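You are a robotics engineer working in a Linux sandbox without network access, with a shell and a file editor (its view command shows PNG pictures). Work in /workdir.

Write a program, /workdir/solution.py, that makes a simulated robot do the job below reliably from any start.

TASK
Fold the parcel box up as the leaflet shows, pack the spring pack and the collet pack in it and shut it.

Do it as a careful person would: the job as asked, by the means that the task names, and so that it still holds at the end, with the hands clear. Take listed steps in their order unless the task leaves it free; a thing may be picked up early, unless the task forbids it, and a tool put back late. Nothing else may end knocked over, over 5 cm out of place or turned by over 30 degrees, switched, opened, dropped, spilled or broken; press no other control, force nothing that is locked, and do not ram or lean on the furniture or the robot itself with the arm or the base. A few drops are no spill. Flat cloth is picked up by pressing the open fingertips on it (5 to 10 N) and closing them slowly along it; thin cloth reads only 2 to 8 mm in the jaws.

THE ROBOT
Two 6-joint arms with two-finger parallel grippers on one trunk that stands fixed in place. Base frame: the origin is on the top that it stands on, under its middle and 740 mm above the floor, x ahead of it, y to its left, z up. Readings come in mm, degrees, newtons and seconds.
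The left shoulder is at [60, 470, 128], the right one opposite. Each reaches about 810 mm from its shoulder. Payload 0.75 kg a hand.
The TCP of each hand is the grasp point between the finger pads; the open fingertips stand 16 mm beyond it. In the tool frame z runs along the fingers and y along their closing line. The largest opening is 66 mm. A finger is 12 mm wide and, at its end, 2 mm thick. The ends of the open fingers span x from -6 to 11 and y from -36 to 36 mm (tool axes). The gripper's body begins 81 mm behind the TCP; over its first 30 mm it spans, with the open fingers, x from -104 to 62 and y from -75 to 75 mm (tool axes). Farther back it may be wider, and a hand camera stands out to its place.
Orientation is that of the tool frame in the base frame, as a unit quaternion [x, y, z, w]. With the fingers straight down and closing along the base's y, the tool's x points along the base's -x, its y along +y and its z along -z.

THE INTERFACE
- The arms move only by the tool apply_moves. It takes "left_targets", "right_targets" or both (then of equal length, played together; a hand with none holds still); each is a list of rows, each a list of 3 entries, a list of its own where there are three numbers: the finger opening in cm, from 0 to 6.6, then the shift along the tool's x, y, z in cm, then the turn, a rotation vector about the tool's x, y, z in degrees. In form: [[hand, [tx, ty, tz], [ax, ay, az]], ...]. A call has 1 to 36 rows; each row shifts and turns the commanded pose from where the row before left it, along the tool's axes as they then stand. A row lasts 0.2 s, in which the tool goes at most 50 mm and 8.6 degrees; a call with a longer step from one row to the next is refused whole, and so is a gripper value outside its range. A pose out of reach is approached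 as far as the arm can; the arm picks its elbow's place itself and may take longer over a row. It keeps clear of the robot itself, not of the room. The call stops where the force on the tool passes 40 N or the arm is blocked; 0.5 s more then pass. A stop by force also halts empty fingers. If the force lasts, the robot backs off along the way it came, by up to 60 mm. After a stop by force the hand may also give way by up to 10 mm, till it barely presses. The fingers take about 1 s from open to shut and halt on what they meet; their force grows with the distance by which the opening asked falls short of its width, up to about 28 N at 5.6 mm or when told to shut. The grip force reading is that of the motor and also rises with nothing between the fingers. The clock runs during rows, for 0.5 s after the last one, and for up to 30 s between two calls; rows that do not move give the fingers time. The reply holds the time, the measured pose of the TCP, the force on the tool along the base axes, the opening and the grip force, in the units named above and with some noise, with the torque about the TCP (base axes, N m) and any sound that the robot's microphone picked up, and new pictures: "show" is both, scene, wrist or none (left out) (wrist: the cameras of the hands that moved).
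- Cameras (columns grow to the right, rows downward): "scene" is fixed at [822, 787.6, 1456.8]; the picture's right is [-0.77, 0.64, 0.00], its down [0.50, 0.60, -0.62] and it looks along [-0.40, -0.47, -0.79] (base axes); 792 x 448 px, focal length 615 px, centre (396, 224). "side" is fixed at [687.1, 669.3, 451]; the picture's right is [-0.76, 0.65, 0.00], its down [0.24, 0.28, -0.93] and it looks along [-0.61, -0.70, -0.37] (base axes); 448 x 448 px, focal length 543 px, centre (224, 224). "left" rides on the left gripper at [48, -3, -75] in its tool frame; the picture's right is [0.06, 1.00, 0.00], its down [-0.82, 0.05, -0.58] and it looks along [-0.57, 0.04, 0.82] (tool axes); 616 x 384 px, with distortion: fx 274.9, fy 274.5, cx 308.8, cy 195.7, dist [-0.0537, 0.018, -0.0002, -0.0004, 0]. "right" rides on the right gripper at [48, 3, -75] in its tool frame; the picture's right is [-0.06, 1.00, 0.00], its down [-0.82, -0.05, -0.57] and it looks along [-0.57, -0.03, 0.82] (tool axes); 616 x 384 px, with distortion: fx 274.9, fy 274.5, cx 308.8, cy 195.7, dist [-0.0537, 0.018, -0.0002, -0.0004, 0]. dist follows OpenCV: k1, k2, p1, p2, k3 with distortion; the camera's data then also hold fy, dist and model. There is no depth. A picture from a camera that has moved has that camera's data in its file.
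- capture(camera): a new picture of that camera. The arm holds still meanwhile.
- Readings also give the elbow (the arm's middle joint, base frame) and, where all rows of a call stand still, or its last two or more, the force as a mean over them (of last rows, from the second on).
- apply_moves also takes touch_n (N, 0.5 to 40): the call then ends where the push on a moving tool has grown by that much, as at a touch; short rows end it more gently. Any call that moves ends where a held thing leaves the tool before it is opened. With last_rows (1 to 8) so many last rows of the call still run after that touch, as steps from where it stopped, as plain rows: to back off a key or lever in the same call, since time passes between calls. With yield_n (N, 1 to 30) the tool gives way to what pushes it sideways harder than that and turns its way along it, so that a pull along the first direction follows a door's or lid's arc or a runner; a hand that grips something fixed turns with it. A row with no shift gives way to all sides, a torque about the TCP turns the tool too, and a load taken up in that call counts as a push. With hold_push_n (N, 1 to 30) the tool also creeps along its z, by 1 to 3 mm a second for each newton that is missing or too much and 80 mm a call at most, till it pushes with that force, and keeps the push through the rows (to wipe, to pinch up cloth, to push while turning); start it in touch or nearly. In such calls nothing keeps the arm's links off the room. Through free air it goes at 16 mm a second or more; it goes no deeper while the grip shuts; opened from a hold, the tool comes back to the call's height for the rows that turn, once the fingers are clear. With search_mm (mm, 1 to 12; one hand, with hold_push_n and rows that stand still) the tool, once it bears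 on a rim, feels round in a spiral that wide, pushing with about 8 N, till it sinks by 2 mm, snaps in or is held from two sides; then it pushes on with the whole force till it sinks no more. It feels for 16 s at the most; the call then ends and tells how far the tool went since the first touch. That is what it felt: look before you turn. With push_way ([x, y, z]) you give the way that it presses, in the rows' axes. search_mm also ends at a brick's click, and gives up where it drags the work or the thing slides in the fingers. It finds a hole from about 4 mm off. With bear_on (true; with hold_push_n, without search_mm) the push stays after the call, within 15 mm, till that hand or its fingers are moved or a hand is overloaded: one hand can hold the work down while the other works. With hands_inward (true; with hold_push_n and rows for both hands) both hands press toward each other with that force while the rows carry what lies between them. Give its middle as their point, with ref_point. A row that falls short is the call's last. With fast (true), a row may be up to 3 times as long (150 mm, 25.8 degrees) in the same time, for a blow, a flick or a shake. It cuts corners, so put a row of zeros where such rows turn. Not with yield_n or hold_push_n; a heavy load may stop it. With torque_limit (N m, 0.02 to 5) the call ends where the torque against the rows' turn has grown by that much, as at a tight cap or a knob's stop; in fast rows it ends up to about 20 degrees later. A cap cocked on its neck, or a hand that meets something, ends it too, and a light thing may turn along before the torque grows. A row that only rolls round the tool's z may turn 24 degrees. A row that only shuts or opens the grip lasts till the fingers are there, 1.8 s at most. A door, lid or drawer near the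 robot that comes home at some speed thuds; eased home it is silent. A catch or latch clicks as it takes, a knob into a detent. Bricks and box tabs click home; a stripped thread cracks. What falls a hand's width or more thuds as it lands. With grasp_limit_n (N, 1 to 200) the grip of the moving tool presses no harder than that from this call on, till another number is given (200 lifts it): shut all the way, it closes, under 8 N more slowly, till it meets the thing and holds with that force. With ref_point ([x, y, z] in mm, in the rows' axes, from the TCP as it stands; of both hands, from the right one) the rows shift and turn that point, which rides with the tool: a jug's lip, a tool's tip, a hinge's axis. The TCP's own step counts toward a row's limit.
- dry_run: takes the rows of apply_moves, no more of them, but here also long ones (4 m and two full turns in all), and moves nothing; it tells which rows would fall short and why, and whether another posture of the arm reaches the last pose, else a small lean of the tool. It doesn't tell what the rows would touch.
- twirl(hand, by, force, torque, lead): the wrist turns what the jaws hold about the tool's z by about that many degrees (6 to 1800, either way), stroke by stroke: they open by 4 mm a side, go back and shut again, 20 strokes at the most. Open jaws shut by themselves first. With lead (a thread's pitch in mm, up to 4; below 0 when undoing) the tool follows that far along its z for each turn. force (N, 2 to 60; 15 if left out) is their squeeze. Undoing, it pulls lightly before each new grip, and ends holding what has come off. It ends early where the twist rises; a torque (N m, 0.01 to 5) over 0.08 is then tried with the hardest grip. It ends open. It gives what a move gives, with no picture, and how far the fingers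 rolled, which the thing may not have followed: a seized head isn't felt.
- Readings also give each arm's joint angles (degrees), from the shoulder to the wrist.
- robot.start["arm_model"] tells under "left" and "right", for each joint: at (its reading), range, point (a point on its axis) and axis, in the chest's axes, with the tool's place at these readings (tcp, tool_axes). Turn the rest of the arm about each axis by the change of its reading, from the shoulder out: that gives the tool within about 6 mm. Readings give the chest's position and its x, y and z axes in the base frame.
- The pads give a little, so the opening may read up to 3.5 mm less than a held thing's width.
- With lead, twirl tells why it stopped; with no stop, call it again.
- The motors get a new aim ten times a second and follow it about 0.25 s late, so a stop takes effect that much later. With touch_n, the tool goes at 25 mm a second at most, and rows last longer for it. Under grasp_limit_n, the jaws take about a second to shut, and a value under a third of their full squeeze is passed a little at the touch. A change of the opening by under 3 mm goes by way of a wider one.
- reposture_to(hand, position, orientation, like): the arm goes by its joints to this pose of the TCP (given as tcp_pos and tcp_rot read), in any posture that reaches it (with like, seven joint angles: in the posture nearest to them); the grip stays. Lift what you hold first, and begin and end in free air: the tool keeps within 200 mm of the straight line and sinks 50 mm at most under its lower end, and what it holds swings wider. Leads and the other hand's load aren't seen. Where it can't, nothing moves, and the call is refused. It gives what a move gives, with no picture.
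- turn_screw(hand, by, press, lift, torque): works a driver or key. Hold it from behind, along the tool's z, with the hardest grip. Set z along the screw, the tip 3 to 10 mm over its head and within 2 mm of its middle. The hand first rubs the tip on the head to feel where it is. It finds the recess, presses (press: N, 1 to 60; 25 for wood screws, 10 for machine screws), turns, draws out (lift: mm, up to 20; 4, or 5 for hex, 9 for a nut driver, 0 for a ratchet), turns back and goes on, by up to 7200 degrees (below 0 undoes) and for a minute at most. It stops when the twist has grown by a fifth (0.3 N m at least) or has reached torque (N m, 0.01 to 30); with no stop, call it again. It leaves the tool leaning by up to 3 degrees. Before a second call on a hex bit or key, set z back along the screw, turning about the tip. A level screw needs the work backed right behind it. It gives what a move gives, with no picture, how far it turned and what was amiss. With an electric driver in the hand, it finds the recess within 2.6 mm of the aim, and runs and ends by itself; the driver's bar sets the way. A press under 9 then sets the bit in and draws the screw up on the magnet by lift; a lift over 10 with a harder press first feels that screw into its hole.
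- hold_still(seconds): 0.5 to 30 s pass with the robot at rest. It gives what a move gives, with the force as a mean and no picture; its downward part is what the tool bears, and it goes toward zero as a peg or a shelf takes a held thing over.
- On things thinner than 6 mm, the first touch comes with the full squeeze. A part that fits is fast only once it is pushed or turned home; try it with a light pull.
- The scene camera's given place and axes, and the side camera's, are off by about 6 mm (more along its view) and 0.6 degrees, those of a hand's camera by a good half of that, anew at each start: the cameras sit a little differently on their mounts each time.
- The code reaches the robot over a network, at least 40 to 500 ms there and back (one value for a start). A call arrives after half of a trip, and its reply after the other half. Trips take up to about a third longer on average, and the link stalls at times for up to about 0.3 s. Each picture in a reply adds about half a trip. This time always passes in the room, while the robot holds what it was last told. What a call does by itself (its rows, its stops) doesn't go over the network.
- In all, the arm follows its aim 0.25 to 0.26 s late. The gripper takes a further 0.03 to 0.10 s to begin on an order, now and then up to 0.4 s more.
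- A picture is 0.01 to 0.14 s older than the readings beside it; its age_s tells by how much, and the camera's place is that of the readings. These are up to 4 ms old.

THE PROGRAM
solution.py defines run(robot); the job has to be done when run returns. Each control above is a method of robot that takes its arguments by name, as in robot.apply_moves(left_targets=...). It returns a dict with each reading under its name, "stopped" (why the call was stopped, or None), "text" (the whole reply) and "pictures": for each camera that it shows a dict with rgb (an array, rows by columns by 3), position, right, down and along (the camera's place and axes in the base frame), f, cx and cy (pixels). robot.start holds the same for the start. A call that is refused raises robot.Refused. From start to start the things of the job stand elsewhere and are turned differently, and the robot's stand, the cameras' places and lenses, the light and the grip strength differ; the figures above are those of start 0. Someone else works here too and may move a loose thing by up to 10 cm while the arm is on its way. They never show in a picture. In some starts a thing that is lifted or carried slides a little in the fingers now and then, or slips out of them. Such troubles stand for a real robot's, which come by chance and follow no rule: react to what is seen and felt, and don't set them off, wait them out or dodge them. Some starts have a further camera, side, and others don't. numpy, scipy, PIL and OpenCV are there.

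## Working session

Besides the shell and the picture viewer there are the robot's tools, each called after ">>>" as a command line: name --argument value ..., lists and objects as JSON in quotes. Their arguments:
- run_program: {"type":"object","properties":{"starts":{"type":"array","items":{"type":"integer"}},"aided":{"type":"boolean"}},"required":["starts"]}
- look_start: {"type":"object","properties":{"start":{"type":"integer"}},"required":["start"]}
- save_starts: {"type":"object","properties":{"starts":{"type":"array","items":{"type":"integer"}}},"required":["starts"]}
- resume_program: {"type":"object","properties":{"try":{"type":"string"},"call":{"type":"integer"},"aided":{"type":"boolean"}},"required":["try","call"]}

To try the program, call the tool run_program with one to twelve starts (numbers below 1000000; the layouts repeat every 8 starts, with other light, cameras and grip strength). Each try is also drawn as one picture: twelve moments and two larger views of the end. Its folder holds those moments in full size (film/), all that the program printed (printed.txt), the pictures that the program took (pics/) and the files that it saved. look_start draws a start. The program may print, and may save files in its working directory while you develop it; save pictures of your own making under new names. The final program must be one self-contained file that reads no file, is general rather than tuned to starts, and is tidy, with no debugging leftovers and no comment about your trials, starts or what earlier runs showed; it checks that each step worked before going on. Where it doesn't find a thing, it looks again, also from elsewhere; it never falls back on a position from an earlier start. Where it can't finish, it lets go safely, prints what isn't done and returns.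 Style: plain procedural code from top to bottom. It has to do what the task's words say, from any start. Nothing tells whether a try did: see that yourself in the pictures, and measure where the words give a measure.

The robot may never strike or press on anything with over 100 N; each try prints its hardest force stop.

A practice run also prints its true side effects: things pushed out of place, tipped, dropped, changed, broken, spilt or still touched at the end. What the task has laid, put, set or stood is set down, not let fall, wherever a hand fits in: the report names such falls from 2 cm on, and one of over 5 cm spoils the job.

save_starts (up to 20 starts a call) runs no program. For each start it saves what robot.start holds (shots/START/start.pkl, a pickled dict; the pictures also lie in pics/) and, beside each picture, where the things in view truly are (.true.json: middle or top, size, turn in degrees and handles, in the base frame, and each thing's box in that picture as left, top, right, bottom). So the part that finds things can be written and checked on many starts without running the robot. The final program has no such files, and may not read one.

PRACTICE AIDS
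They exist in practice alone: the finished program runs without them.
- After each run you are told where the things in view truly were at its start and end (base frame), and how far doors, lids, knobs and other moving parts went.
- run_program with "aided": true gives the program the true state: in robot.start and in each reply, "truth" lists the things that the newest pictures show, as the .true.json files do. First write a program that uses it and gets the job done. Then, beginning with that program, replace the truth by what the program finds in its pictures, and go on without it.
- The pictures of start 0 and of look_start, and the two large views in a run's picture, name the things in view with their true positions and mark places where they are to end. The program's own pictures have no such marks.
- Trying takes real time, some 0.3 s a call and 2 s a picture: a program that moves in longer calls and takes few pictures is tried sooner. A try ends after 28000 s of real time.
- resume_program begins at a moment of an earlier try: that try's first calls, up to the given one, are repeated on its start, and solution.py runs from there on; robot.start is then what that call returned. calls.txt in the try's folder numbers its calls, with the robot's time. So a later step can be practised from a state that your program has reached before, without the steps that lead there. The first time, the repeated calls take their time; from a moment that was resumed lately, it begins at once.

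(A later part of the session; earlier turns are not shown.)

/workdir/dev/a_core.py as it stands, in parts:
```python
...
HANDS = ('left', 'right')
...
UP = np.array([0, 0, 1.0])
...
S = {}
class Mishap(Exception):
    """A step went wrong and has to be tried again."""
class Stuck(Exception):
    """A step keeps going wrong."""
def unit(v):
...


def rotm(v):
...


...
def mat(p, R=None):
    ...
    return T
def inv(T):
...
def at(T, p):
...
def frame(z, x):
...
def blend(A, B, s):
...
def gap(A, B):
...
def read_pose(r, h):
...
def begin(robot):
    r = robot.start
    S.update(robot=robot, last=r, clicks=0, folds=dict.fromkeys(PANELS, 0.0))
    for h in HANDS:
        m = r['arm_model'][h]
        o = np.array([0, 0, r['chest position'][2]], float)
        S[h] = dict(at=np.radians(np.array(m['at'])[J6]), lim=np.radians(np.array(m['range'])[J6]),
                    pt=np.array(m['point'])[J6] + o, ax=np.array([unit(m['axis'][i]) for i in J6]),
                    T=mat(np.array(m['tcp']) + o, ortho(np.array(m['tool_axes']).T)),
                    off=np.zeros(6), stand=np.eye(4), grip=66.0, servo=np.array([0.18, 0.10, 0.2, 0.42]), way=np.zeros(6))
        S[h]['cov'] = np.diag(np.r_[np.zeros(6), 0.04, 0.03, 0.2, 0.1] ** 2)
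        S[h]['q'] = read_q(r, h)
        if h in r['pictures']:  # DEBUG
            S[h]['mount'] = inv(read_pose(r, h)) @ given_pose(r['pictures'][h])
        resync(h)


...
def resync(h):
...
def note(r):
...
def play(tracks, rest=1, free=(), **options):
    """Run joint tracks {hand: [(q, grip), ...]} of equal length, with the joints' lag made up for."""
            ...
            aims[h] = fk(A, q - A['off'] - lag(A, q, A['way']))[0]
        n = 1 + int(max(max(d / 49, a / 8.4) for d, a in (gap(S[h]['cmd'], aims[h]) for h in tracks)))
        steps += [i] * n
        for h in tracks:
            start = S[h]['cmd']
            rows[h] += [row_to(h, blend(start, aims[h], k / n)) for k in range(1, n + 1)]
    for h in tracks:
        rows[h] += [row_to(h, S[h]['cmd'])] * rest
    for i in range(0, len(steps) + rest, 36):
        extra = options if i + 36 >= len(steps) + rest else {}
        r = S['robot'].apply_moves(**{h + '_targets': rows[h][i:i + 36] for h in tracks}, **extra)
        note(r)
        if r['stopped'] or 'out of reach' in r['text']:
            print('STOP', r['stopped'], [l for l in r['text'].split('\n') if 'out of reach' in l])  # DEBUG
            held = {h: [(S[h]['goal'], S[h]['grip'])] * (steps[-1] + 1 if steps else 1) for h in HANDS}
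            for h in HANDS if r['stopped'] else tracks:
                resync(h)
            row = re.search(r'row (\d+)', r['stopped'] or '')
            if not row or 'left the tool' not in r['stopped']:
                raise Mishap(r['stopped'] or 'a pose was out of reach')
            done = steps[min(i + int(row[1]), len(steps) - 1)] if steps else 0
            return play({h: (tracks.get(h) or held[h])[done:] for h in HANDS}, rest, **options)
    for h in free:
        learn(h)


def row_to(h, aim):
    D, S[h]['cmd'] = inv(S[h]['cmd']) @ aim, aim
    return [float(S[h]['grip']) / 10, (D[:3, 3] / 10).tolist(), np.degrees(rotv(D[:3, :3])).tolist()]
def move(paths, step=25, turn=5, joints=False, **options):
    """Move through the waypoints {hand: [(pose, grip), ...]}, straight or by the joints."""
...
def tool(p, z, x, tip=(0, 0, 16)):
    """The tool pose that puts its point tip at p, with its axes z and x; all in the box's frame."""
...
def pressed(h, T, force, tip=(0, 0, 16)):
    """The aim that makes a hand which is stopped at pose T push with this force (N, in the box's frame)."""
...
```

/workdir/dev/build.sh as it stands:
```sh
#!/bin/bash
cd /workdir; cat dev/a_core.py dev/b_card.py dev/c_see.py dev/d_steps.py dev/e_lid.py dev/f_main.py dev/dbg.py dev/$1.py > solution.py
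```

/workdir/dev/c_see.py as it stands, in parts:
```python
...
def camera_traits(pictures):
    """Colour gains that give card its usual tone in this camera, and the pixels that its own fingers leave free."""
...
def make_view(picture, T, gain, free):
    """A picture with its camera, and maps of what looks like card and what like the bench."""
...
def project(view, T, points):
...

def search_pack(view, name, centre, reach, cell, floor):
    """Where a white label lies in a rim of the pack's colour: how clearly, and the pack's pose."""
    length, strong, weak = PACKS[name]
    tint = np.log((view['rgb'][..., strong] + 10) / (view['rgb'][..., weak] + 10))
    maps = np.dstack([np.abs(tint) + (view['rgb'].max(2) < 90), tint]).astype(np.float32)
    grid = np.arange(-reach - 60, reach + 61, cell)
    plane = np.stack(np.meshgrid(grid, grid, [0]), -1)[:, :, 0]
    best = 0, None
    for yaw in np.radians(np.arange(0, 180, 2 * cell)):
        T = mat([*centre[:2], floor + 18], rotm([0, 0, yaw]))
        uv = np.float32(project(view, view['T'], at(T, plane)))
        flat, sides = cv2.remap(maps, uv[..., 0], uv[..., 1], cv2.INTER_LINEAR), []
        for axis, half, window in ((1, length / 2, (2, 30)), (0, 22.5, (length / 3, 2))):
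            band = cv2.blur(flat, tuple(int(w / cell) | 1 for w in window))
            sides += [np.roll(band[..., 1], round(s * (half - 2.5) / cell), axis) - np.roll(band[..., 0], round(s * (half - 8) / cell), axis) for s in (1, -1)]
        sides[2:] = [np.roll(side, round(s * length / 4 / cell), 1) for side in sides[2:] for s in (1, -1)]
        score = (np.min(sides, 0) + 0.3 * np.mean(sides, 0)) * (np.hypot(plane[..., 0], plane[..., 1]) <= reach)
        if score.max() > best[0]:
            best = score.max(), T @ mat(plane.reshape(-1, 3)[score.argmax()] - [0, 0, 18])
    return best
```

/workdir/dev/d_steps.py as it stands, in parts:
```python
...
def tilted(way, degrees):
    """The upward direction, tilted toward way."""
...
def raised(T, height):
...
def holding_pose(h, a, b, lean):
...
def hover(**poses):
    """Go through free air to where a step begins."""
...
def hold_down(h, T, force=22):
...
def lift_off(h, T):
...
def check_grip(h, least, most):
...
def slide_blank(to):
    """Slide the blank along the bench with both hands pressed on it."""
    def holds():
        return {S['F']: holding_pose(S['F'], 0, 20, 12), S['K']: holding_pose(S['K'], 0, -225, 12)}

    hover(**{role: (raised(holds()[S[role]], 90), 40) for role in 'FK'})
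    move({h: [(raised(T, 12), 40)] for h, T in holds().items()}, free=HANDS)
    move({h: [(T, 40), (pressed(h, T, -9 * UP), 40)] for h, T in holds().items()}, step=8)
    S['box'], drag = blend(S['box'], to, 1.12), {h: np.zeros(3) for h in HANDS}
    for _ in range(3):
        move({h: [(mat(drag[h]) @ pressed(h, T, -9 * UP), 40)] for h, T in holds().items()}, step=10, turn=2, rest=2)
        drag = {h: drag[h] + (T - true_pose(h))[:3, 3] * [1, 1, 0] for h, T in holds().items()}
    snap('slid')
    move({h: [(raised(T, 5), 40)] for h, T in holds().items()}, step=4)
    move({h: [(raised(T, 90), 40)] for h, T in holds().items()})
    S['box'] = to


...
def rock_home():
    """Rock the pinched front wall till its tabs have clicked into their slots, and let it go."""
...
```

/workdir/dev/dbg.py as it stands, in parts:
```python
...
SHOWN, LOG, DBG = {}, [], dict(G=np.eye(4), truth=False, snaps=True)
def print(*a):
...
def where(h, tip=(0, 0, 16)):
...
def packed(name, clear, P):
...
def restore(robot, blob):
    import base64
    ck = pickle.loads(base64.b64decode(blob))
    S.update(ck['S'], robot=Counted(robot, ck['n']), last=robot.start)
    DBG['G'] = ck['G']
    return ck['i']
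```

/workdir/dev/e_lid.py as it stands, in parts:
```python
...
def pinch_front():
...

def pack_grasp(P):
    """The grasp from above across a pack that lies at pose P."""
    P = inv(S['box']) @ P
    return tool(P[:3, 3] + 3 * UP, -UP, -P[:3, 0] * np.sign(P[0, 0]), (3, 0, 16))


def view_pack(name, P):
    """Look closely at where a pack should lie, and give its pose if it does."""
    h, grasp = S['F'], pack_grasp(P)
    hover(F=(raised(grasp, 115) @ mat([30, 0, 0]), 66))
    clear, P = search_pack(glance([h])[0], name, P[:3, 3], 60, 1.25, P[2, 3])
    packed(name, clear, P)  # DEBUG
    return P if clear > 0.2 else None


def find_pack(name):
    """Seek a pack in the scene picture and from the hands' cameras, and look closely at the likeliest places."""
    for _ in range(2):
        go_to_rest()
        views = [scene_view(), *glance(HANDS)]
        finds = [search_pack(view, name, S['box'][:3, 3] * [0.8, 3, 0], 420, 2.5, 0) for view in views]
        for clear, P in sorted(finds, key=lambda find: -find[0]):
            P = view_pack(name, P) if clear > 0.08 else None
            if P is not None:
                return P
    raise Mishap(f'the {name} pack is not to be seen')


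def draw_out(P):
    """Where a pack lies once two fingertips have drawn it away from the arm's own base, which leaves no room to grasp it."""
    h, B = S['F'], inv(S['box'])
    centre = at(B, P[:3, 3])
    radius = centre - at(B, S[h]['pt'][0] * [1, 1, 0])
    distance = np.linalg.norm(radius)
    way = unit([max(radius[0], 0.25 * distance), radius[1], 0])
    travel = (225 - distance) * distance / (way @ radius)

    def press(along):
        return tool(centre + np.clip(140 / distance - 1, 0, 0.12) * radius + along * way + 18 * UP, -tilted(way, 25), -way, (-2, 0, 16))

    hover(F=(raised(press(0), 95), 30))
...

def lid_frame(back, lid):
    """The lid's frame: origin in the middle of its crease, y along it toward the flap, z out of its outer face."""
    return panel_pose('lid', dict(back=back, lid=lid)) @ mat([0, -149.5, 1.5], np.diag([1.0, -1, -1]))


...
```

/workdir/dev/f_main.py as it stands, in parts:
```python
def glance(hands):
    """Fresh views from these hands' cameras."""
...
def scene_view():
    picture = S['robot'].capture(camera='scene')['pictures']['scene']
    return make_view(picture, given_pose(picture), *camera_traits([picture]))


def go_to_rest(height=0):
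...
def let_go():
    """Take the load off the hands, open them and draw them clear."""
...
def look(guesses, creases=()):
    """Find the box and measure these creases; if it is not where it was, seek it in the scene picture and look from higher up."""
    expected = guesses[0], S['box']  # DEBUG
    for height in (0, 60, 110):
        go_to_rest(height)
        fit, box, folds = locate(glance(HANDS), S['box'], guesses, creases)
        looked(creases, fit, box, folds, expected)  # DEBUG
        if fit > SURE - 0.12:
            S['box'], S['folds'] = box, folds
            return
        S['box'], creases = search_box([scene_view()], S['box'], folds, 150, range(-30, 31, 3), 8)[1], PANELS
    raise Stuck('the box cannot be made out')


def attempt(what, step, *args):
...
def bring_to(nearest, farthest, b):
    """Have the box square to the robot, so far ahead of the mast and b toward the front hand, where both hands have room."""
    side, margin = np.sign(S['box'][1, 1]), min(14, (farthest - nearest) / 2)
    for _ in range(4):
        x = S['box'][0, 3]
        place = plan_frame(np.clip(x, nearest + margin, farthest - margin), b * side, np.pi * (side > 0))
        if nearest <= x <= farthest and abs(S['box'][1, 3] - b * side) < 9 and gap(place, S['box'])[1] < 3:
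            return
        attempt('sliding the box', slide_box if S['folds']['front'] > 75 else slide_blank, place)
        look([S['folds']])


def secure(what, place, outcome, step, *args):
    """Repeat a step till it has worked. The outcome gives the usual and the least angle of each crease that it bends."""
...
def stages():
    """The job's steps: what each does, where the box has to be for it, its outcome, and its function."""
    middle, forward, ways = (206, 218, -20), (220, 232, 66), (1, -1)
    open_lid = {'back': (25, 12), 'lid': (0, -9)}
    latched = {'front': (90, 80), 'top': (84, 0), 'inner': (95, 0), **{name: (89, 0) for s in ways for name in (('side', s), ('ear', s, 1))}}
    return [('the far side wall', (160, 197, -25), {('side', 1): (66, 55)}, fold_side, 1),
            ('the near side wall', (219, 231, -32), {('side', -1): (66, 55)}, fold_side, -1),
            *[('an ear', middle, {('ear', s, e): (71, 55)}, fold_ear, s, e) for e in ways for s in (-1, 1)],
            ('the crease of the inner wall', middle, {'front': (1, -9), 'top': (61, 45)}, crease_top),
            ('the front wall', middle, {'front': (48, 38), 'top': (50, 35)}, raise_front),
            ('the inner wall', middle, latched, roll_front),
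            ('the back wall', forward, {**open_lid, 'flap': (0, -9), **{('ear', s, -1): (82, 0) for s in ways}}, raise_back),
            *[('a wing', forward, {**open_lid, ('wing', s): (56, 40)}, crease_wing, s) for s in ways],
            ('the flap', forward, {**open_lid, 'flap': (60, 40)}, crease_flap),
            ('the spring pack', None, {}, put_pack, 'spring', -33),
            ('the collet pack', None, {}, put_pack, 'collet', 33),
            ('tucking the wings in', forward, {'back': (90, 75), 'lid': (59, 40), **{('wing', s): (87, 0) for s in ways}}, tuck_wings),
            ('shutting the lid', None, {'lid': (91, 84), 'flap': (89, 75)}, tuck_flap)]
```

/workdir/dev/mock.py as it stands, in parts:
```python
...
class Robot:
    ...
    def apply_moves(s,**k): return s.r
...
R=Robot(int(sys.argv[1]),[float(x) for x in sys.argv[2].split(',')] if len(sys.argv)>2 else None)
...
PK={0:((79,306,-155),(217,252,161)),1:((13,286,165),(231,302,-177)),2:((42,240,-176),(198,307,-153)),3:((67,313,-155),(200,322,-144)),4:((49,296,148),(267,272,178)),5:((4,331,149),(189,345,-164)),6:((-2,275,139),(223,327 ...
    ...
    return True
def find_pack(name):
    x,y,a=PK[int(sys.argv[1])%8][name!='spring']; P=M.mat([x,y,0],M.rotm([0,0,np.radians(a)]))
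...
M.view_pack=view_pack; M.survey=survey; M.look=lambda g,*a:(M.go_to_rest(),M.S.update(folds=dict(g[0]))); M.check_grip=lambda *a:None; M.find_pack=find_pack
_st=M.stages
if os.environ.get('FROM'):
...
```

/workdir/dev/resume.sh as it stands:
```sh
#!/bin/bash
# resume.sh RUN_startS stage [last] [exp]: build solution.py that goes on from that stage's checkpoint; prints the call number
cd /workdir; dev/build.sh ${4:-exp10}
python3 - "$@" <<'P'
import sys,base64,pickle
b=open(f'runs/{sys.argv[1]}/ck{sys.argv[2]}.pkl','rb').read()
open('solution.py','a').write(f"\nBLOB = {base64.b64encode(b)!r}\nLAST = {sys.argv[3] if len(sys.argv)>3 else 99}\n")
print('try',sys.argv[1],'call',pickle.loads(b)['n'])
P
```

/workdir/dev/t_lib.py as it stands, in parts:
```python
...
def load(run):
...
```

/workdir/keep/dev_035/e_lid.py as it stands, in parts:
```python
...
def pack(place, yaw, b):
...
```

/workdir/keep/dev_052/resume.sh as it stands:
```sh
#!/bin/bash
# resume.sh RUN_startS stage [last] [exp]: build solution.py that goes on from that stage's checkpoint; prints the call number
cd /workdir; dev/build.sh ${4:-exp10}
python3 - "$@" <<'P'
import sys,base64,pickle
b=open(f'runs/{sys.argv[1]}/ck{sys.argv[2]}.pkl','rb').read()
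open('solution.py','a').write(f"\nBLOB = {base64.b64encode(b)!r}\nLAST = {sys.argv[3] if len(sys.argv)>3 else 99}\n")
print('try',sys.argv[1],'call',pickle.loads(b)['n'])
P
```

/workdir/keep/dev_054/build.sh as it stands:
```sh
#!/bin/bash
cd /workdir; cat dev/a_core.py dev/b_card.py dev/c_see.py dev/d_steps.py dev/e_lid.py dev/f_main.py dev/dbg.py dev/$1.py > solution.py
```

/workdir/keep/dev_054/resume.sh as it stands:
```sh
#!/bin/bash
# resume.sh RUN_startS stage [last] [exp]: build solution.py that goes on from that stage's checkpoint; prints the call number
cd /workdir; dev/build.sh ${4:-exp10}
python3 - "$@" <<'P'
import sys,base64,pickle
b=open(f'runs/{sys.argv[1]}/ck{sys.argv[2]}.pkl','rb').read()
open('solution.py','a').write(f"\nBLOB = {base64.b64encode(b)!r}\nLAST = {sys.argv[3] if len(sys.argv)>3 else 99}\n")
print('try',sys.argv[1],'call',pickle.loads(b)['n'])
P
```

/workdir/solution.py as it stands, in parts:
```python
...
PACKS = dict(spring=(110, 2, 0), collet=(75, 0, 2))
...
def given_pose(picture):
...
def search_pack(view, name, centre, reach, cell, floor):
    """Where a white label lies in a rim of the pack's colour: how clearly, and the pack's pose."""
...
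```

```bash
cd /workdir; python3 - <<'E'
import re
def sub(f, old, new):
    s=open(f).read(); assert s.count(old)==1,(f,old,s.count(old)); open(f,'w').write(s.replace(old,new))
def between(f, a, b, new):
    s=open(f).read(); i=s.index(a); j=s.index(b,i); open(f,'w').write(s[:i]+new+s[j:])

between('dev/a_core.py', "    for i in range(0, len(steps) + rest, 36):", "    for h in free:", '''    for i in range(0, len(steps) + rest, 36):
        extra = options if i + 36 >= len(steps) + rest else {}
        try:
            r = S['robot'].apply_moves(**{h + '_targets': rows[h][i:i + 36] for h in tracks}, **extra)
        except S['robot'].Refused as refusal:
            r = {**S['last'], 'stopped': None, 'text': f'out of reach: {refusal}'}
        note(r)
        if r['stopped'] or 'out of reach' in r['text']:
            print(' STOP', r['stopped'], [l for l in r['text'].split('\\n') if 'out of reach' in l])  # DEBUG
            whole = {h: tracks.get(h) or [(S[h]['goal'], S[h]['grip'])] * (steps[-1] + 1 if steps else 1) for h in HANDS}
            for h in HANDS if r['stopped'] else tracks:
                resync(h)
            slip = re.search(r'row (\\d+) \\((left|right) hand\\): the held thing left', r['stopped'] or '')
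            done = steps[min(i + int(slip[1]), len(steps) - 1)] if slip and steps else 0
            if not slip or whole[slip[2]][done][1] == 0:
                raise Mishap(r['stopped'] or 'a pose was out of reach')
            # Card that slides along half-open fingers is reported as lost, but the move may go on.
            return play({h: track[done:] for h, track in whole.items()}, rest, **options)
''')
sub('dev/a_core.py', "clicks=0, folds", "clicks=0, packed={}, folds")

sub('dev/d_steps.py', "(pressed(h, T, -9 * UP), 40)] for h, T in holds().items()}, step=8)", "(pressed(h, T, -12 * UP), 40)] for h, T in holds().items()}, step=8)")
sub('dev/d_steps.py', "@ pressed(h, T, -9 * UP), 40)]", "@ pressed(h, T, -12 * UP), 40)]")
s=open('dev/d_steps.py').read()
s+='''

def lock_tabs():
    """If the tabs have not been heard to click, pinch the front wall anew and rock it again."""
    if S['clicks'] < 2:
        hold = holding_pose(S['K'], 0, -70, 34)
        hover(K=(raised(hold, 90), 0))
        hold_down(S['K'], hold)
        pinch_front()
        rock_home()
        lift_off(S['K'], hold)
    if S['clicks'] < 2:
        raise Mishap('they have not clicked')
'''
open('dev/d_steps.py','w').write(s)

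between('dev/e_lid.py', "def pack_grasp(P):", "def lid_frame(", '''def pack_grasp(P):
    """The grasp from above across a pack that lies at pose P."""
    P = inv(S['box']) @ P
    return tool(P[:3, 3] + 3 * UP, -UP, -P[:3, 0] * np.copysign(1, P[0, 0]), (3, 0, 16))


def over_pack(P, height):
    return raised(pack_grasp(P), height) @ mat([27, 0, 0]), 66


def in_box(P):
    return np.abs(at(inv(S['box']), P[:3, 3])).max() < 80


def see_pack(view, name, P, reach=60):
    """A pack's pose, if the view shows it lying flat near P."""
    clear, P = search_pack(view, name, P[:3, 3], reach, 1.25, 3 * in_box(P))
    packed(name, clear, P)  # DEBUG
    return P if clear > 0.3 else None


def find_pack(name):
    """Seek a pack in the scene picture and from the hands' cameras; give its pose and a close view of it."""
    for x in (None, 130, 0):
        if x is None:
            go_to_rest()
        else:
            hover(F=over_pack(mat([x, 270 * S['box'][1, 1], 0]), 190))
        finds = [search_pack(view, name, S['box'][:3, 3] * [0.8, 3, 0], 420, 2.5, 0) for view in (scene_view(), *glance(HANDS))]
        for clear, P in sorted(finds, key=lambda find: -find[0]):
            if clear > 0.08:
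                hover(F=over_pack(P, 115))
                view = glance([S['F']])[0]
                P = see_pack(view, name, P)
                if P is not None:
                    return P, view
    raise Mishap(f'the {name} pack is not to be seen')


def way_clear(name, P, view):
    """The shortest shift of a pack that gives the fingers room: beside the arm's own base, the box's walls and the other pack."""
    other = next(n for n in PACKS if n != name)
    beside = see_pack(view, other, P, 150)
    grid = np.arange(-144, 145, 6)
    shifts = np.stack(np.meshgrid(grid, grid, [0]), -1).reshape(-1, 3)
    shifts = shifts[np.argsort(np.linalg.norm(shifts, axis=1))]

    def room(shifts, tall, low):
        spots = np.array([(x, y, 0) for x in np.linspace(-1, 1, 7) for y in (-1, 0, 1)])
        reach = np.abs(at(inv(S['box']), at(P, spots * tall) + shifts[:, None])[..., :2]).max(2)
        gaps = 88 - reach if in_box(P) else reach - 99
        if beside is not None:
            near = np.abs(at(inv(beside), at(P, spots * low) + shifts[:, None])[..., :2]) - [PACKS[other][0] / 2, 22.5]
            gaps = np.minimum(gaps, near.max(2))
        return gaps.min(1)

    ends, size = P[:3, 3] + shifts, (PACKS[name][0] / 2, 22.5, 0)
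    spare = np.minimum(room(shifts, (25, 52, 0), (14, 37, 0)), np.linalg.norm((ends - S[S['F']]['pt'][0])[:, :2], axis=1) - 200)
    passage = np.min([room(shifts * t, size, size) for t in (0.25, 0.5, 0.75, 1)], 0)
    good = (spare > 18) & (passage >= min(passage[0], 5)) & (ends[:, 0] > 15) & (ends[:, 0] < 300)
    return None if spare[0] > 0 else shifts[good.argmax()]


def draw_pack(P, shift):
    """Draw a pack along the bench under two fingertips."""
    h, B = S['F'], inv(S['box'])
    radius = (P[:3, 3] - S[h]['pt'][0]) * [1, 1, 0]
    distance = np.linalg.norm(radius)
    spot = at(B, P[:3, 3] + np.clip(140 / distance - 1, 0, 0.12) * radius + 18 * UP)
    radius, across = B[:3, :3] @ radius, B[:3, :3] @ P[:3, 1]
    out = unit([max(radius[0], 0.25 * distance), radius[1], 0]) if distance < 230 else across * np.copysign(1, across @ radius)
    press = tool(spot, -tilted(out, 25 * (distance < 230)), -out, (-2, 0, 16))
    hover(F=(raised(press, 95), 30))
    hold_down(h, press, 9)
    move({h: [(pressed(h, mat(1.04 * shift) @ press, -9 * UP), 30)]}, step=10, rest=2)
    lift_off(h, mat(shift) @ press)


def carry_pack(name, P):
    """Take a pack up and set it down in the free half of the box; give its place there."""
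    h = S['F']
    move({h: [over_pack(P, 25)]}, free=[h])
    P, before = see_pack(glance([h])[0], name, P), P
    if P is None or gap(P, before)[0] > 6:
        raise Mishap(f'the {name} pack has moved')
    taken = any(at(inv(S['box']), Q[:3, 3])[1] < 0 for Q in S['packed'].values())
    place = mat(at(S['box'], [0, 33 if taken else -33, 3]), frame(UP, S['box'][:3, 0]))
    grasp, put = pack_grasp(P), pack_grasp(place)
    move({h: [(raised(grasp, 22), 60)]}, step=10)
    move({h: [(grasp, 60)]}, step=5, touch_n=22)
    move({h: [(None, 0)]}, rest=3)
    where(h)
    check_grip(h, 40, 48)
    fault(h, grasp, put)  # DEBUG
    move({h: [(raised(grasp, 78), 0), (raised(put, 75), 0)]})
    check_grip(h, 40, 48)
    move({h: [(raised(put, 26), 0)]}, free=[h])
    move({h: [(put, 0)]}, step=5)
    check_grip(h, 40, 48)
    move({h: [(None, 54)]}, rest=3)
    move({h: [(raised(put, 85), 54)]})
    return place


def put_pack(name):
    for _ in range(4):
        P, view = find_pack(name)
        shift = way_clear(name, P, view)
        if shift is not None and in_box(P):
            return P
        if shift is None or not shift.any():
            break
        draw_pack(P, shift)
        look([S['folds']])
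    return carry_pack(name, P)


def fill_box():
    """Put in each pack that is not yet there, and see that all of them lie flat in the box."""
    for name in PACKS:
        if name not in S['packed']:
            S['packed'][name] = put_pack(name)
            hover(F=over_pack(S['packed'][name], 115))
            view = glance([S['F']])[0]
            seen = {n: see_pack(view, n, P) for n, P in S['packed'].items()}
            S['packed'] = {n: P for n, P in seen.items() if P is not None and in_box(P)}
            if len(S['packed']) < len(seen):
                raise Mishap('a pack does not lie in its place')


''')

sub('dev/f_main.py', """            ('the spring pack', None, {}, put_pack, 'spring', -33),
            ('the collet pack', None, {}, put_pack, 'collet', 33),
""", """            ('packing', None, {}, fill_box),
""")
sub('dev/f_main.py', """            ('the back wall', forward""", """            ('the tabs', None, {}, lock_tabs),
            ('the back wall', forward""")
sub('dev/f_main.py', "        go_to_rest(height)\n        fit", "        attempt('drawing the hands back', go_to_rest, height)\n        fit")
sub('dev/f_main.py', """    for _ in range(4):
        if place:""", """    for _ in range(5):
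        if place:""")
s=open('dev/dbg.py').read()
s+='''

def fault(h, grasp, put):
    """Drop the pack on purpose at the next listed part of the way (0..1)."""
    if globals().get('DROPS'):
        t = DROPS.pop(0)
        if t is not None:
            move({h: [(raised(grasp, 78), 0), (blend(raised(grasp, 78), raised(put, 75), t), 0)]})
            move({h: [(None, 52)]}, rest=2)
            move({h: [(None, 0)]}, rest=2)
            check_grip(h, 40, 48)
'''
open('dev/dbg.py','w').write(s)
sub('dev/dbg.py', "    DBG['G'] = ck['G']\n", "    DBG['G'] = ck['G']\n    S.setdefault('packed', {})\n")
sub('dev/dbg.py', "    return ck['i']", "    return ck['i'] + globals().get('SKIP', 0)")
E
cat > dev/g_run.py <<'E'


def run(robot):
    begin(robot)
    steps = stages()
    try:
        if not any(attempt('the survey', survey) for _ in range(3)):
            raise Stuck('the flat blank cannot be made out')
        look([S['folds']])
        while steps:
            secure(*steps[0])
            steps.pop(0)
        print('The box is folded, packed and shut.')
    except (Stuck, Mishap) as trouble:
        let_go()
        print(f'Giving up, as {trouble}. Not done: ' + ', '.join(dict.fromkeys(step[0] for step in steps)) + '.')
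E
cat > dev/final.sh <<'E'
#!/bin/bash
# Build the final solution.py, without the debugging lines.
cd /workdir; cat dev/{h_head,a_core,b_card,c_see,d_steps,e_lid,f_main,g_run}.py | grep -vE '# DEBUG$|^\s*(snap|where)\(' > solution.py; python3 -m py_compile solution.py && (python3 -m pyflakes solution.py 2>/dev/null; wc -l solution.py)
E
chmod +x dev/final.sh
cat > dev/h_head.py <<'E'
"""Fold a parcel box from its flat blank, pack the spring pack and the collet pack in it, and shut it.

Lengths are in mm. Steps are planned in the box's own frame (see plan_frame). The hand on the side of the
front wall is called F, the hand on the side of the lid K. S holds what is known of the arms and the box.
"""
E
python3 - <<'E'
f='/workdir/dev/a_core.py'; s=open(f).read()
old="""        if h in r['pictures']:  # DEBUG
            S[h]['mount'] = inv(read_pose(r, h)) @ given_pose(r['pictures'][h])
"""
assert old in s
s=s.replace(old,"        S[h]['mount'] = inv(read_pose(r, h)) @ given_pose(r['pictures'][h])\n"); open(f,'w').write(s)
f='/workdir/dev/mock.py'; s=open(f).read()
i=s.index("def find_pack(name):"); j=s.index("_st=M.stages")
s=s[:i]+'''NOW={}
def pack_at(name):
    x,y,a=(eval(os.environ['PACKS']) if 'PACKS' in os.environ else PK[int(sys.argv[1])%8])[name!='spring']
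    return NOW.setdefault(name,M.mat([x,y,0],M.rotm([0,0,np.radians(a)])))
def find_pack(name):
    M.go_to_rest()
    if os.environ.get('SEEK'):
        for x in (130,0): M.hover(F=M.over_pack(M.mat([x,270*M.S['box'][1,1],0]),190))
    P=pack_at(name); M.hover(F=M.over_pack(P,115)); return P,None
_dp,_cp=M.draw_pack,M.carry_pack
def draw_pack(P,shift):
    _dp(P,shift); print('draw',P[:2,3],shift); P[:3,3]+=shift
def carry_pack(name,P):
    NOW[name]=_cp(name,P); return NOW[name]
M.draw_pack=draw_pack; M.carry_pack=carry_pack; M.see_pack=lambda v,name,*a:pack_at(name); M.glance=lambda h:[None]
M.survey=survey; M.look=lambda g,*a:(M.go_to_rest(),M.S.update(folds=dict(g[0]),clicks=2)); M.check_grip=lambda *a:None; M.find_pack=find_pack
for h in M.HANDS: R.r[h+'_grip_width']=46
'''+s[j:]
open(f,'w').write(s)
E
dev/build.sh exp10; for l in 0 5 7; do echo == $l; SEEK=1 FROM=14 python3 dev/mock.py $l | sed -n '/packing/,/tucking/p' | cut -c1-160; done
```

```text
== 0
-- 14 packing 0
draw [ 79. 306.] [  0 -54   0]
-- 15 tucking the wings in 0
== 5
-- 14 packing 0
draw [  4. 331.] [ 12 -78   0]
draw [189. 345.] [ 36 -18   0]
-- 15 tucking the wings in 0
== 7
-- 14 packing 0
draw [  34. -340.] [-18  84   0]
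-- 15 tucking the wings in 0
```

```bash
cd /workdir; for p in "((-80,230,150),(223,327,151))" "((120,200,150),(223,327,151))" "((42,240,-176),(215,195,10))" "((42,240,-176),(300,330,80))" "((130,290,0),(200,345,0))" "((-90,300,90),(290,400,0))" "((60,160,90),(180,400,45))"; do echo "== $p"; PACKS="$p" FROM=14 python3 dev/mock.py 0 | sed -n '/packing/,/tucking/p' | grep -v '^--' | cut -c1-160 | head -8; done
```

```text
== ((-80,230,150),(223,327,151))
3 find_pack:87 l.fing-behind=-18 l.rail-behind=-14 l.cam-behind=-21 l.motor-behind=7
4 carry_pack:1122 l.rail-behind=-47 l.cam-behind=-54 l.motor-behind=-25 l.fing-behind=-50 l.wrist-behind=-5
5 carry_pack:1129 l.rail-behind=-39 l.cam-behind=-46 l.motor-behind=-18 l.wrist-behind=3 l.fing-behind=-42
6 carry_pack:1130 l.rail-behind=-32 l.cam-behind=-39 l.motor-behind=-11 l.fing-behind=-35 l.wrist-behind=10
7 carry_pack:1131 l.rail-behind=-32 l.cam-behind=-39 l.motor-behind=-11 l.wrist-behind=10 l.fing-behind=-20
8 carry_pack:1135 l.rail-behind=-25 l.cam-behind=-32 l.motor-behind=-4 l.fing-behind=-13
== ((120,200,150),(223,327,151))
== ((42,240,-176),(215,195,10))
draw [215. 195.] [ 0 48  0]
== ((42,240,-176),(300,330,80))
== ((130,290,0),(200,345,0))
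draw [130. 290.] [ 12 -24   0]
draw [200. 345.] [ 30 -12   0]
== ((-90,300,90),(290,400,0))
3 find_pack:87 l.rail-behind=-19 l.fing-behind=-15
4 carry_pack:1122 l.rail-behind=-52 l.fing-behind=-47 l.cam-behind=-0 l.motor-behind=-2 l.big-behind=7
5 carry_pack:1129 l.rail-behind=-53 l.cam-behind=-1 l.big-behind=6 l.motor-behind=-3 l.fing-behind=-45
6 carry_pack:1130 l.rail-behind=-61 l.cam-behind=-9 l.big-behind=-2 l.motor-behind=-11 l.fing-behind=-53 l.wrist-behind=12
7 carry_pack:1131 l.rail-behind=-61 l.cam-behind=-9 l.big-behind=-2 l.motor-behind=-11 l.wrist-behind=12 l.fing-behind=-23
8 carry_pack:1135 l.rail-behind=-54 l.cam-behind=-2 l.big-behind=5 l.motor-behind=-4 l.fing-behind=-16
== ((60,160,90),(180,400,45))
draw [180. 400.] [ 72 -36   0]
```

```bash
cd /workdir; dev/resume.sh 054_start43 13 15; printf "SKIP=1\nDROPS=[0.25,0.95,None,0.8,None,None]\n" >> solution.py
```

```text
try 054_start43 call 274
```

>>> resume_program --try "054_start43" --call 274 --aided true

```text
start 43: the program ran to its end; ended at 1039 s after 160 calls; force stops 0; side effects: spares collets was dropped, not set down; spares springs was dropped, not set down; spring pack was let fall 5 cm into its place; collet pack was let fall 6 cm into its place; picture: runs/056_start43/film.png
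truly, at the start (base frame, mm): parcel box middle [211.0, -2.0, 2.0], turned 173.0 degrees; spring pack middle [67.0, 313.0, 9.0], turned -155.0 degrees; parcel box inside top [210.0, -4.0, 3.0], turned 173.0 degrees; collet pack middle [200.0, 322.0, 9.0], turned -144.0 degrees; parcel box left side middle [328.0, -17.0, 2.0], turned to 0.0 degrees (shut 90.0, open 0.0); parcel box left front ear middle [343.0, 105.0, 2.0], turned to -0.0 degrees (shut 90.0, open 0.0); parcel box left back ear middle [312.0, -138.0, 2.0], turned to 0.0 degrees (shut 90.0, open 0.0); parcel box front wall middle [226.0, 120.0, 2.0], turned to -0.0 degrees (shut 90.0, open 0.0); parcel box back wall middle [195.0, -124.0, 2.0], turned to -0.0 degrees (shut 90.0, open 0.0); parcel box wall top middle [230.0, 150.0, 2.0], turned to -0.0 degrees (shut 90.0, open 0.0); parcel box inner wall middle [234.0, 179.0, 2.0], turned to -0.0 degrees (shut 90.0, open 0.0); parcel box right side middle [93.0, 13.0, 2.0], turned to 0.0 degrees (shut 90.0, open 0.0); parcel box right front ear middle [109.0, 134.0, 2.0], turned to -0.0 degrees (shut 90.0, open 0.0); parcel box right back ear middle [78.0, -109.0, 2.0], turned to 0.0 degrees (shut 90.0, open 0.0); parcel box left lid wing middle [287.0, -258.0, 2.0], turned to 0.0 degrees (shut 90.0, open 0.0); parcel box lid middle [180.0, -241.0, 2.0], turned to 0.0 degrees (shut 90.0, open 0.0)
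truly, at the end (base frame, mm): parcel box middle [236.0, 66.0, 2.0], turned 180.0 degrees; spring pack middle [236.0, 32.0, 12.0], turned 179.0 degrees; parcel box inside top [236.0, 65.0, 3.0], turned 180.0 degrees; collet pack middle [237.0, 92.0, 12.0], turned -175.0 degrees; parcel box lid middle [234.0, -163.0, 59.0], turned to 0.5 degrees (shut 90.0, open 0.0); parcel box left lid wing middle [333.0, -160.0, 76.0], turned to 54.9 degrees (shut 90.0, open 0.0); parcel box lid flap middle [233.0, -250.0, 117.0], turned to 59.5 degrees (shut 90.0, open 0.0); parcel box right lid wing middle [135.0, -159.0, 76.0], turned to 54.8 degrees (shut 90.0, open 0.0); parcel box wall top middle [236.0, 160.0, 55.0], turned to 83.7 degrees (shut 90.0, open 0.0); parcel box front wall middle [236.0, 163.0, 28.0], turned to 89.5 degrees (shut 90.0, open 0.0); parcel box inner wall middle [236.0, 156.0, 29.0], turned to 95.5 degrees (shut 90.0, open 0.0); parcel box back wall middle [235.0, -55.0, 12.0], turned to 22.9 degrees (shut 90.0, open 0.0); parcel box left back ear middle [298.0, -32.0, 29.0], turned to 80.9 degrees (shut 90.0, open 0.0); parcel box left front ear middle [299.0, 159.0, 29.0], turned to 89.9 degrees (shut 90.0, open 0.0); parcel box right back ear middle [172.0, -31.0, 29.0], turned to 80.9 degrees (shut 90.0, open 0.0); parcel box right front ear middle [174.0, 160.0, 29.0], turned to 89.9 degrees (shut 90.0, open 0.0)
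truly, parts that move: parcel box left side turns from 90 (shut) to 0 (open) degrees: 0 at the start, 0 to 91.5 on the way, 88.8 at the end; parcel box left front ear turns from 90 (shut) to 0 (open) degrees: -0 at the start, -1.3 to 140.3 on the way, 89.9 at the end; parcel box left back ear turns from 90 (shut) to 0 (open) degrees: 0 at the start, -1.4 to 139 on the way, 80.9 at the end; parcel box front wall turns from 90 (shut) to 0 (open) degrees: -0 at the start, -0.3 to 96.4 on the way, 89.5 at the end; parcel box back wall turns from 90 (shut) to 0 (open) degrees: -0 at the start, -0.4 to 84.5 on the way, 22.9 at the end; parcel box wall top turns from 90 (shut) to 0 (open) degrees: -0 at the start, -0.4 to 98.1 on the way, 83.7 at the end; parcel box inner wall turns from 90 (shut) to 0 (open) degrees: -0 at the start, -0 to 100.3 on the way, 95.5 at the end; parcel box right side turns from 90 (shut) to 0 (open) degrees: 0 at the start, 0 to 91.5 on the way, 88.8 at the end
Trouble with packing: the left hand's grip reads 0.2 mm.
Trouble with packing: the left hand's grip reads 0.0 mm.
Trouble with packing: the left hand's grip reads 0.1 mm.
Trouble with packing: the collet pack is not to be seen.
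Trouble with packing: the collet pack is not to be seen.
STUCK packing keeps going wrong
```

```bash
cd /workdir; cut -c1-170 runs/056_start43/story.txt; ls runs/056_start43/pics | tail -3
```

```text
-- 14 packing 274
  [4] spring clear 0.98 [ 58.8 311.5   0. ] 25 (array([ 58.9, 312.9,   9. ]), -155.0, 0)
  [4] collet clear 0.56 [190.7 321.4   0. ] 35 (array([191.9, 321.7,   9. ]), -144.0, 0)
[11] t=737 look q0.51 [227.8  66. ] err[ 0.5 -0.  -0.1] moved[-0.3 -0.   0. ] | back=23 e++=90 e+-=81 e-+=90 e--=81 flap=60 front=90 inner=96 top=84 w+=55 w-=55
  [15] spring clear 0.96 [ 58.5 253.2   0. ] 25 (array([ 58.8, 253.9,   9. ]), -155.0, 0)
  [15] collet clear 0.42 [189.7 320.8   0. ] 35 (array([191.9, 321.7,   9. ]), -144.0, 0)
  [17] spring clear 1.00 [ 57.3 252.7   0. ] 25 (array([ 58.8, 253.9,   9. ]), -155.0, 0)
      l at[-168.1  185.9    2.8] off[ 1.2 -0.8 -0.2] F[-0.3  0.6  5.7] g44.1
Trouble with packing: the left hand's grip reads 0.2 mm.
    in fill_box:1162 put_pack:1155 carry_pack:1134 fault:1545 check_grip:674
[33] t=783 look q0.50 [227.7  65.9] err[ 0.4 -0.1 -0.1] moved[-0.5  0.   0.1] |
  [37] spring clear 0.94 [ 99.9 197.1   0. ] 18 (array([100.8, 197.8,   9. ]), -162.0, 0)
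  [37] collet clear 0.30 [188.  318.3   0. ] 38 (array([191.9, 321.7,   9. ]), -144.0, 0)
[44] t=810 look q0.50 [227.6  65.9] err[ 0.3 -0.1 -0. ] moved[-0.4  0.1  0.1] |
  [48] spring clear 0.95 [ 71.  195.9   0. ] 18 (array([ 71.7, 196.9,   9. ]), -161.0, 0)
  [48] collet clear 0.00 None None (array([191.9, 321.7,   9. ]), -144.0, 0)
  [50] spring clear 0.98 [ 69.8 195.5   0. ] 18 (array([ 71.7, 196.9,   9. ]), -161.0, 0)
      l at[-155.5  128.5    2.3] off[ 0.4 -0.8 -0.7] F[-0.4 -4.  12.8] g44.0
Trouble with packing: the left hand's grip reads 0.0 mm.
    in fill_box:1162 put_pack:1155 carry_pack:1134 fault:1545 check_grip:674
[66] t=856 look q0.50 [227.5  65.4] err[ 0.2 -0.6 -0.1] moved[-0.3  0.1  0. ] |
  [70] spring clear 0.99 [218.2  42.4   3. ] 0 (array([218.5,  41.7,  12. ]), 180.0, 0)
  [70] collet clear 0.06 [133.1 -13.9   3. ] 92 (array([191.9, 321.7,   9. ]), -144.0, 0)
  [72] spring clear 0.91 [218.2  41.2   3. ] 0 (array([218.5,  41.7,  12. ]), 180.0, 0)
      l at[ -5.6 -25.7   4.9] off[ 0.4 -1.4 -1.1] F[-0.5  2.6  4.7] g44.2
  [82] spring clear 1.01 [227.2  31.1   3. ] 0 (array([227.5,  31.6,  12. ]), 179.0, 0)
  [86] collet clear 0.94 [190.9 322.5   0. ] 35 (array([191.9, 321.7,   9. ]), -144.0, 0)
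  [86] spring clear 0.04 [ 68.  312.7   0. ] 135 (array([227.5,  31.6,  12. ]), 179.0, 0)
[93] t=919 look q0.49 [227.4  65.4] err[ 0.2 -0.6 -0.1] moved[-0.2  0.6  0.1] |
  [97] collet clear 0.97 [206.7 311.2   0. ] 35 (array([206.9, 310.7,   9. ]), -144.0, 0)
  [97] spring clear 0.03 [ 83.3 310.5   0. ] 130 (array([227.5,  31.6,  12. ]), 179.0, 0)
  [99] collet clear 1.25 [205.7 310.5   0. ] 35 (array([206.9, 310.7,   9. ]), -144.0, 0)
      l at[-21.6 245.2   3.3] off[-0.2 -1.5  0.3] F[ 0.1 -1.1  5.5] g44.1
Trouble with packing: the left hand's grip reads 0.1 mm.
    in fill_box:1162 put_pack:1155 carry_pack:1134 fault:1545 check_grip:674
[115] t=965 look q0.51 [227.5  65.4] err[ 0.3 -0.6 -0.1] moved[-0.2  0.6  0.1] |
Trouble with packing: the collet pack is not to be seen.
    in fill_box:1162 put_pack:1147 find_pack:1077
[131] t=1002 look q0.51 [227.6  65.2] err[ 0.4 -0.7 -0.2] moved[-0.3  0.6  0.1] |
Trouble with packing: the collet pack is not to be seen.
    in fill_box:1162 put_pack:1147 find_pack:1077
[147] t=1038 look q0.51 [227.3  65.2] err[ 0.1 -0.7 -0.1] moved[-0.4  0.7  0.2] |
STUCK packing keeps going wrong
485_left.png
485_right.json
485_right.png
```

View /workdir/runs/056_start43/film.png

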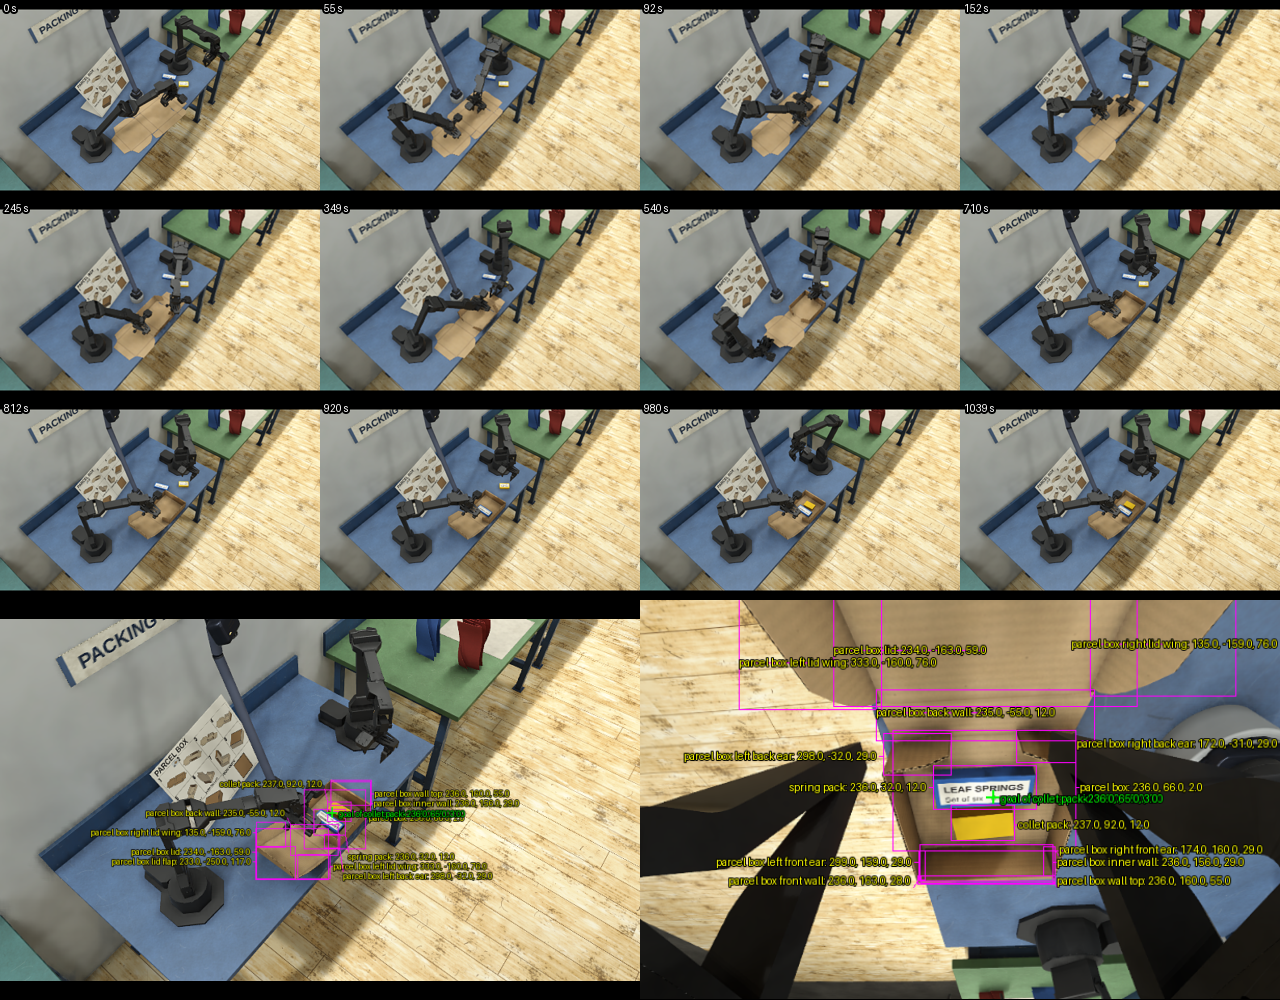

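```bash
cd /workdir; python3 - <<'E'
f='dev/c_see.py'; s=open(f).read(); i=s.index("def search_pack(")
s=s[:i]+'''def search_pack(view, name, centre, reach, cell, floor):
    """Where a pack shows, by its white label in a coloured rim or, upturned, by its plain outline: how clearly, and its pose."""
    length, strong, weak = PACKS[name]
    tint = np.log((view['rgb'][..., strong] + 10) / (view['rgb'][..., weak] + 10))
    maps = np.dstack([np.abs(tint) + (view['rgb'].max(2) < 90), tint]).astype(np.float32)
    grid = np.arange(-reach - 60, reach + 61, cell)
    plane = np.stack(np.meshgrid(grid, grid, [0]), -1)[:, :, 0]

    def along_sides(image, inset):
        """For each place of the pack, the image's mean on strips so far inside its two ends and the halves of its two sides."""
        ends, sides = (cv2.blur(image, tuple(int(w / cell) | 1 for w in window)) for window in ((2, 30), (length / 3, 2)))
        return np.array([np.roll(ends, round(s * (length / 2 - inset) / cell), 1) for s in (1, -1)] +
                        [np.roll(sides, (round(s * (22.5 - inset) / cell), round(t * length / 4 / cell)), (0, 1)) for s in (1, -1) for t in (1, -1)])

    best = 0, None
    for yaw in np.radians(np.arange(0, 180, 2 * cell)):
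        T = mat([*centre[:2], floor], rotm([0, 0, yaw]))
        top, foot = (cv2.remap(maps, np.float32(project(view, view['T'], at(T, plane) + z * UP)), None, cv2.INTER_LINEAR) for z in (18, 0))
        rim = along_sides(top[..., 1], 2.5)
        label = rim - along_sides(top[..., 0], 8)
        plain = np.minimum(rim, along_sides(foot[..., 1], 2.5)) - np.minimum(along_sides(top[..., 1], -3), along_sides(foot[..., 1], -3)).clip(0.3)
        score = np.maximum(label.min(0) + 0.3 * label.mean(0), plain.min(0)) * (np.hypot(plane[..., 0], plane[..., 1]) <= reach)
        S['dbg'] = label.min(0).max(), plain.min(0).max()  # DEBUG
        if score.max() > best[0]:
            best = score.max(), T @ mat(plane.reshape(-1, 3)[score.argmax()])
    return best
'''
open(f,'w').write(s)
E
dev/build.sh exp10
cat > dev/t_pack.py <<'E'
"""t_pack.py run [first last]: search both packs in each logged view, with the errors."""
import sys; sys.path.insert(0,'dev')
from t_lib import *
run=sys.argv[1]; L=load(run); a,b=(int(x) for x in sys.argv[2:4])
tr={h:(L[-1][h]['gain'],np.ones((384,616),bool)) for h in HANDS}
for i,l in list(enumerate(L))[a:b]:
    for c,p in l['r']['pictures'].items():
        v=make_view(p,given_pose(p),*camera_traits([p])) if c=='scene' else make_view(p,l[c]['cam'],*tr[c])
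        th={t['name'][:-5]:t for t in l['r']['truth'] if t['name'].endswith('pack')}; out=[]
        for n in PACKS:
            t=time.time()
            close=l['tag'].startswith('pack') and c!='scene' and n in th
            tp=at(DBG['G'],th[n]['centre']) if n in th else np.zeros(3)
            sc,P=search_pack(v,n,*((tp+[5,5,0],60,1.25,tp[2]-9) if close else (l['box'][:3,3]*[.8,3,0],420,2.5,0)))
            out.append(f"{n[0]} {sc:.2f} {None if P is None else (P[:2,3]-tp[:2]).round() if np.linalg.norm(P[:2,3]-tp[:2])<40 else 'far'} {time.time()-t:.1f}s")
        print(i,c,l['tag'],*out)
E
python3 dev/t_pack.py 056_start43 113 131; python3 dev/t_pack.py 056_start43 1 5
```

```text
114 right look s 0.80 [-1.  2.] 1.2s c 0.24 [3. 7.] 1.2s
114 left look s 0.37 [-1. -0.] 1.1s c 0.60 [ 1. -3.] 1.2s
116 right  s 0.76 [2. 2.] 1.1s c 0.30 [2. 8.] 1.2s
116 left  s 0.35 [-1. -0.] 1.2s c 0.60 [ 1. -3.] 1.3s
118 right  s 0.68 [-1.  2.] 1.3s c 0.31 [3. 7.] 1.2s
118 left  s 0.04 far 1.3s c 0.07 far 1.3s
120 right  s 0.70 [2. 2.] 1.3s c 0.24 [3. 7.] 1.3s
120 left  s 0.04 far 1.3s c 0.09 [-11.  32.] 1.3s
130 right look s 0.70 [-1.  2.] 1.5s c 0.22 [4. 9.] 1.5s
130 left look s 0.37 [-1. -0.] 1.3s c 0.69 [ 1. -3.] 1.3s
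1 right  s 0.04 far 1.2s c 0.19 [ 1. -4.] 1.3s
1 left  s 0.04 far 1.5s c 0.07 far 1.9s
3 left pack collet s 0.98 [-0. -2.] 0.7s c 0.54 [-1. -1.] 0.7s
```

```bash
cd /workdir; sed -i "s/    picture = S\['robot'\].capture(camera='scene')\['pictures'\]\['scene'\]/    r = S['robot'].capture(camera='scene')\n    record(r)  # DEBUG\n    picture = r['pictures']['scene']/" dev/f_main.py; dev/resume.sh 054_start43 13 15; printf "SKIP=1\nDROPS=[0.56,None,0.62,None,None]\n" >> solution.py
```

```text
try 054_start43 call 274
```

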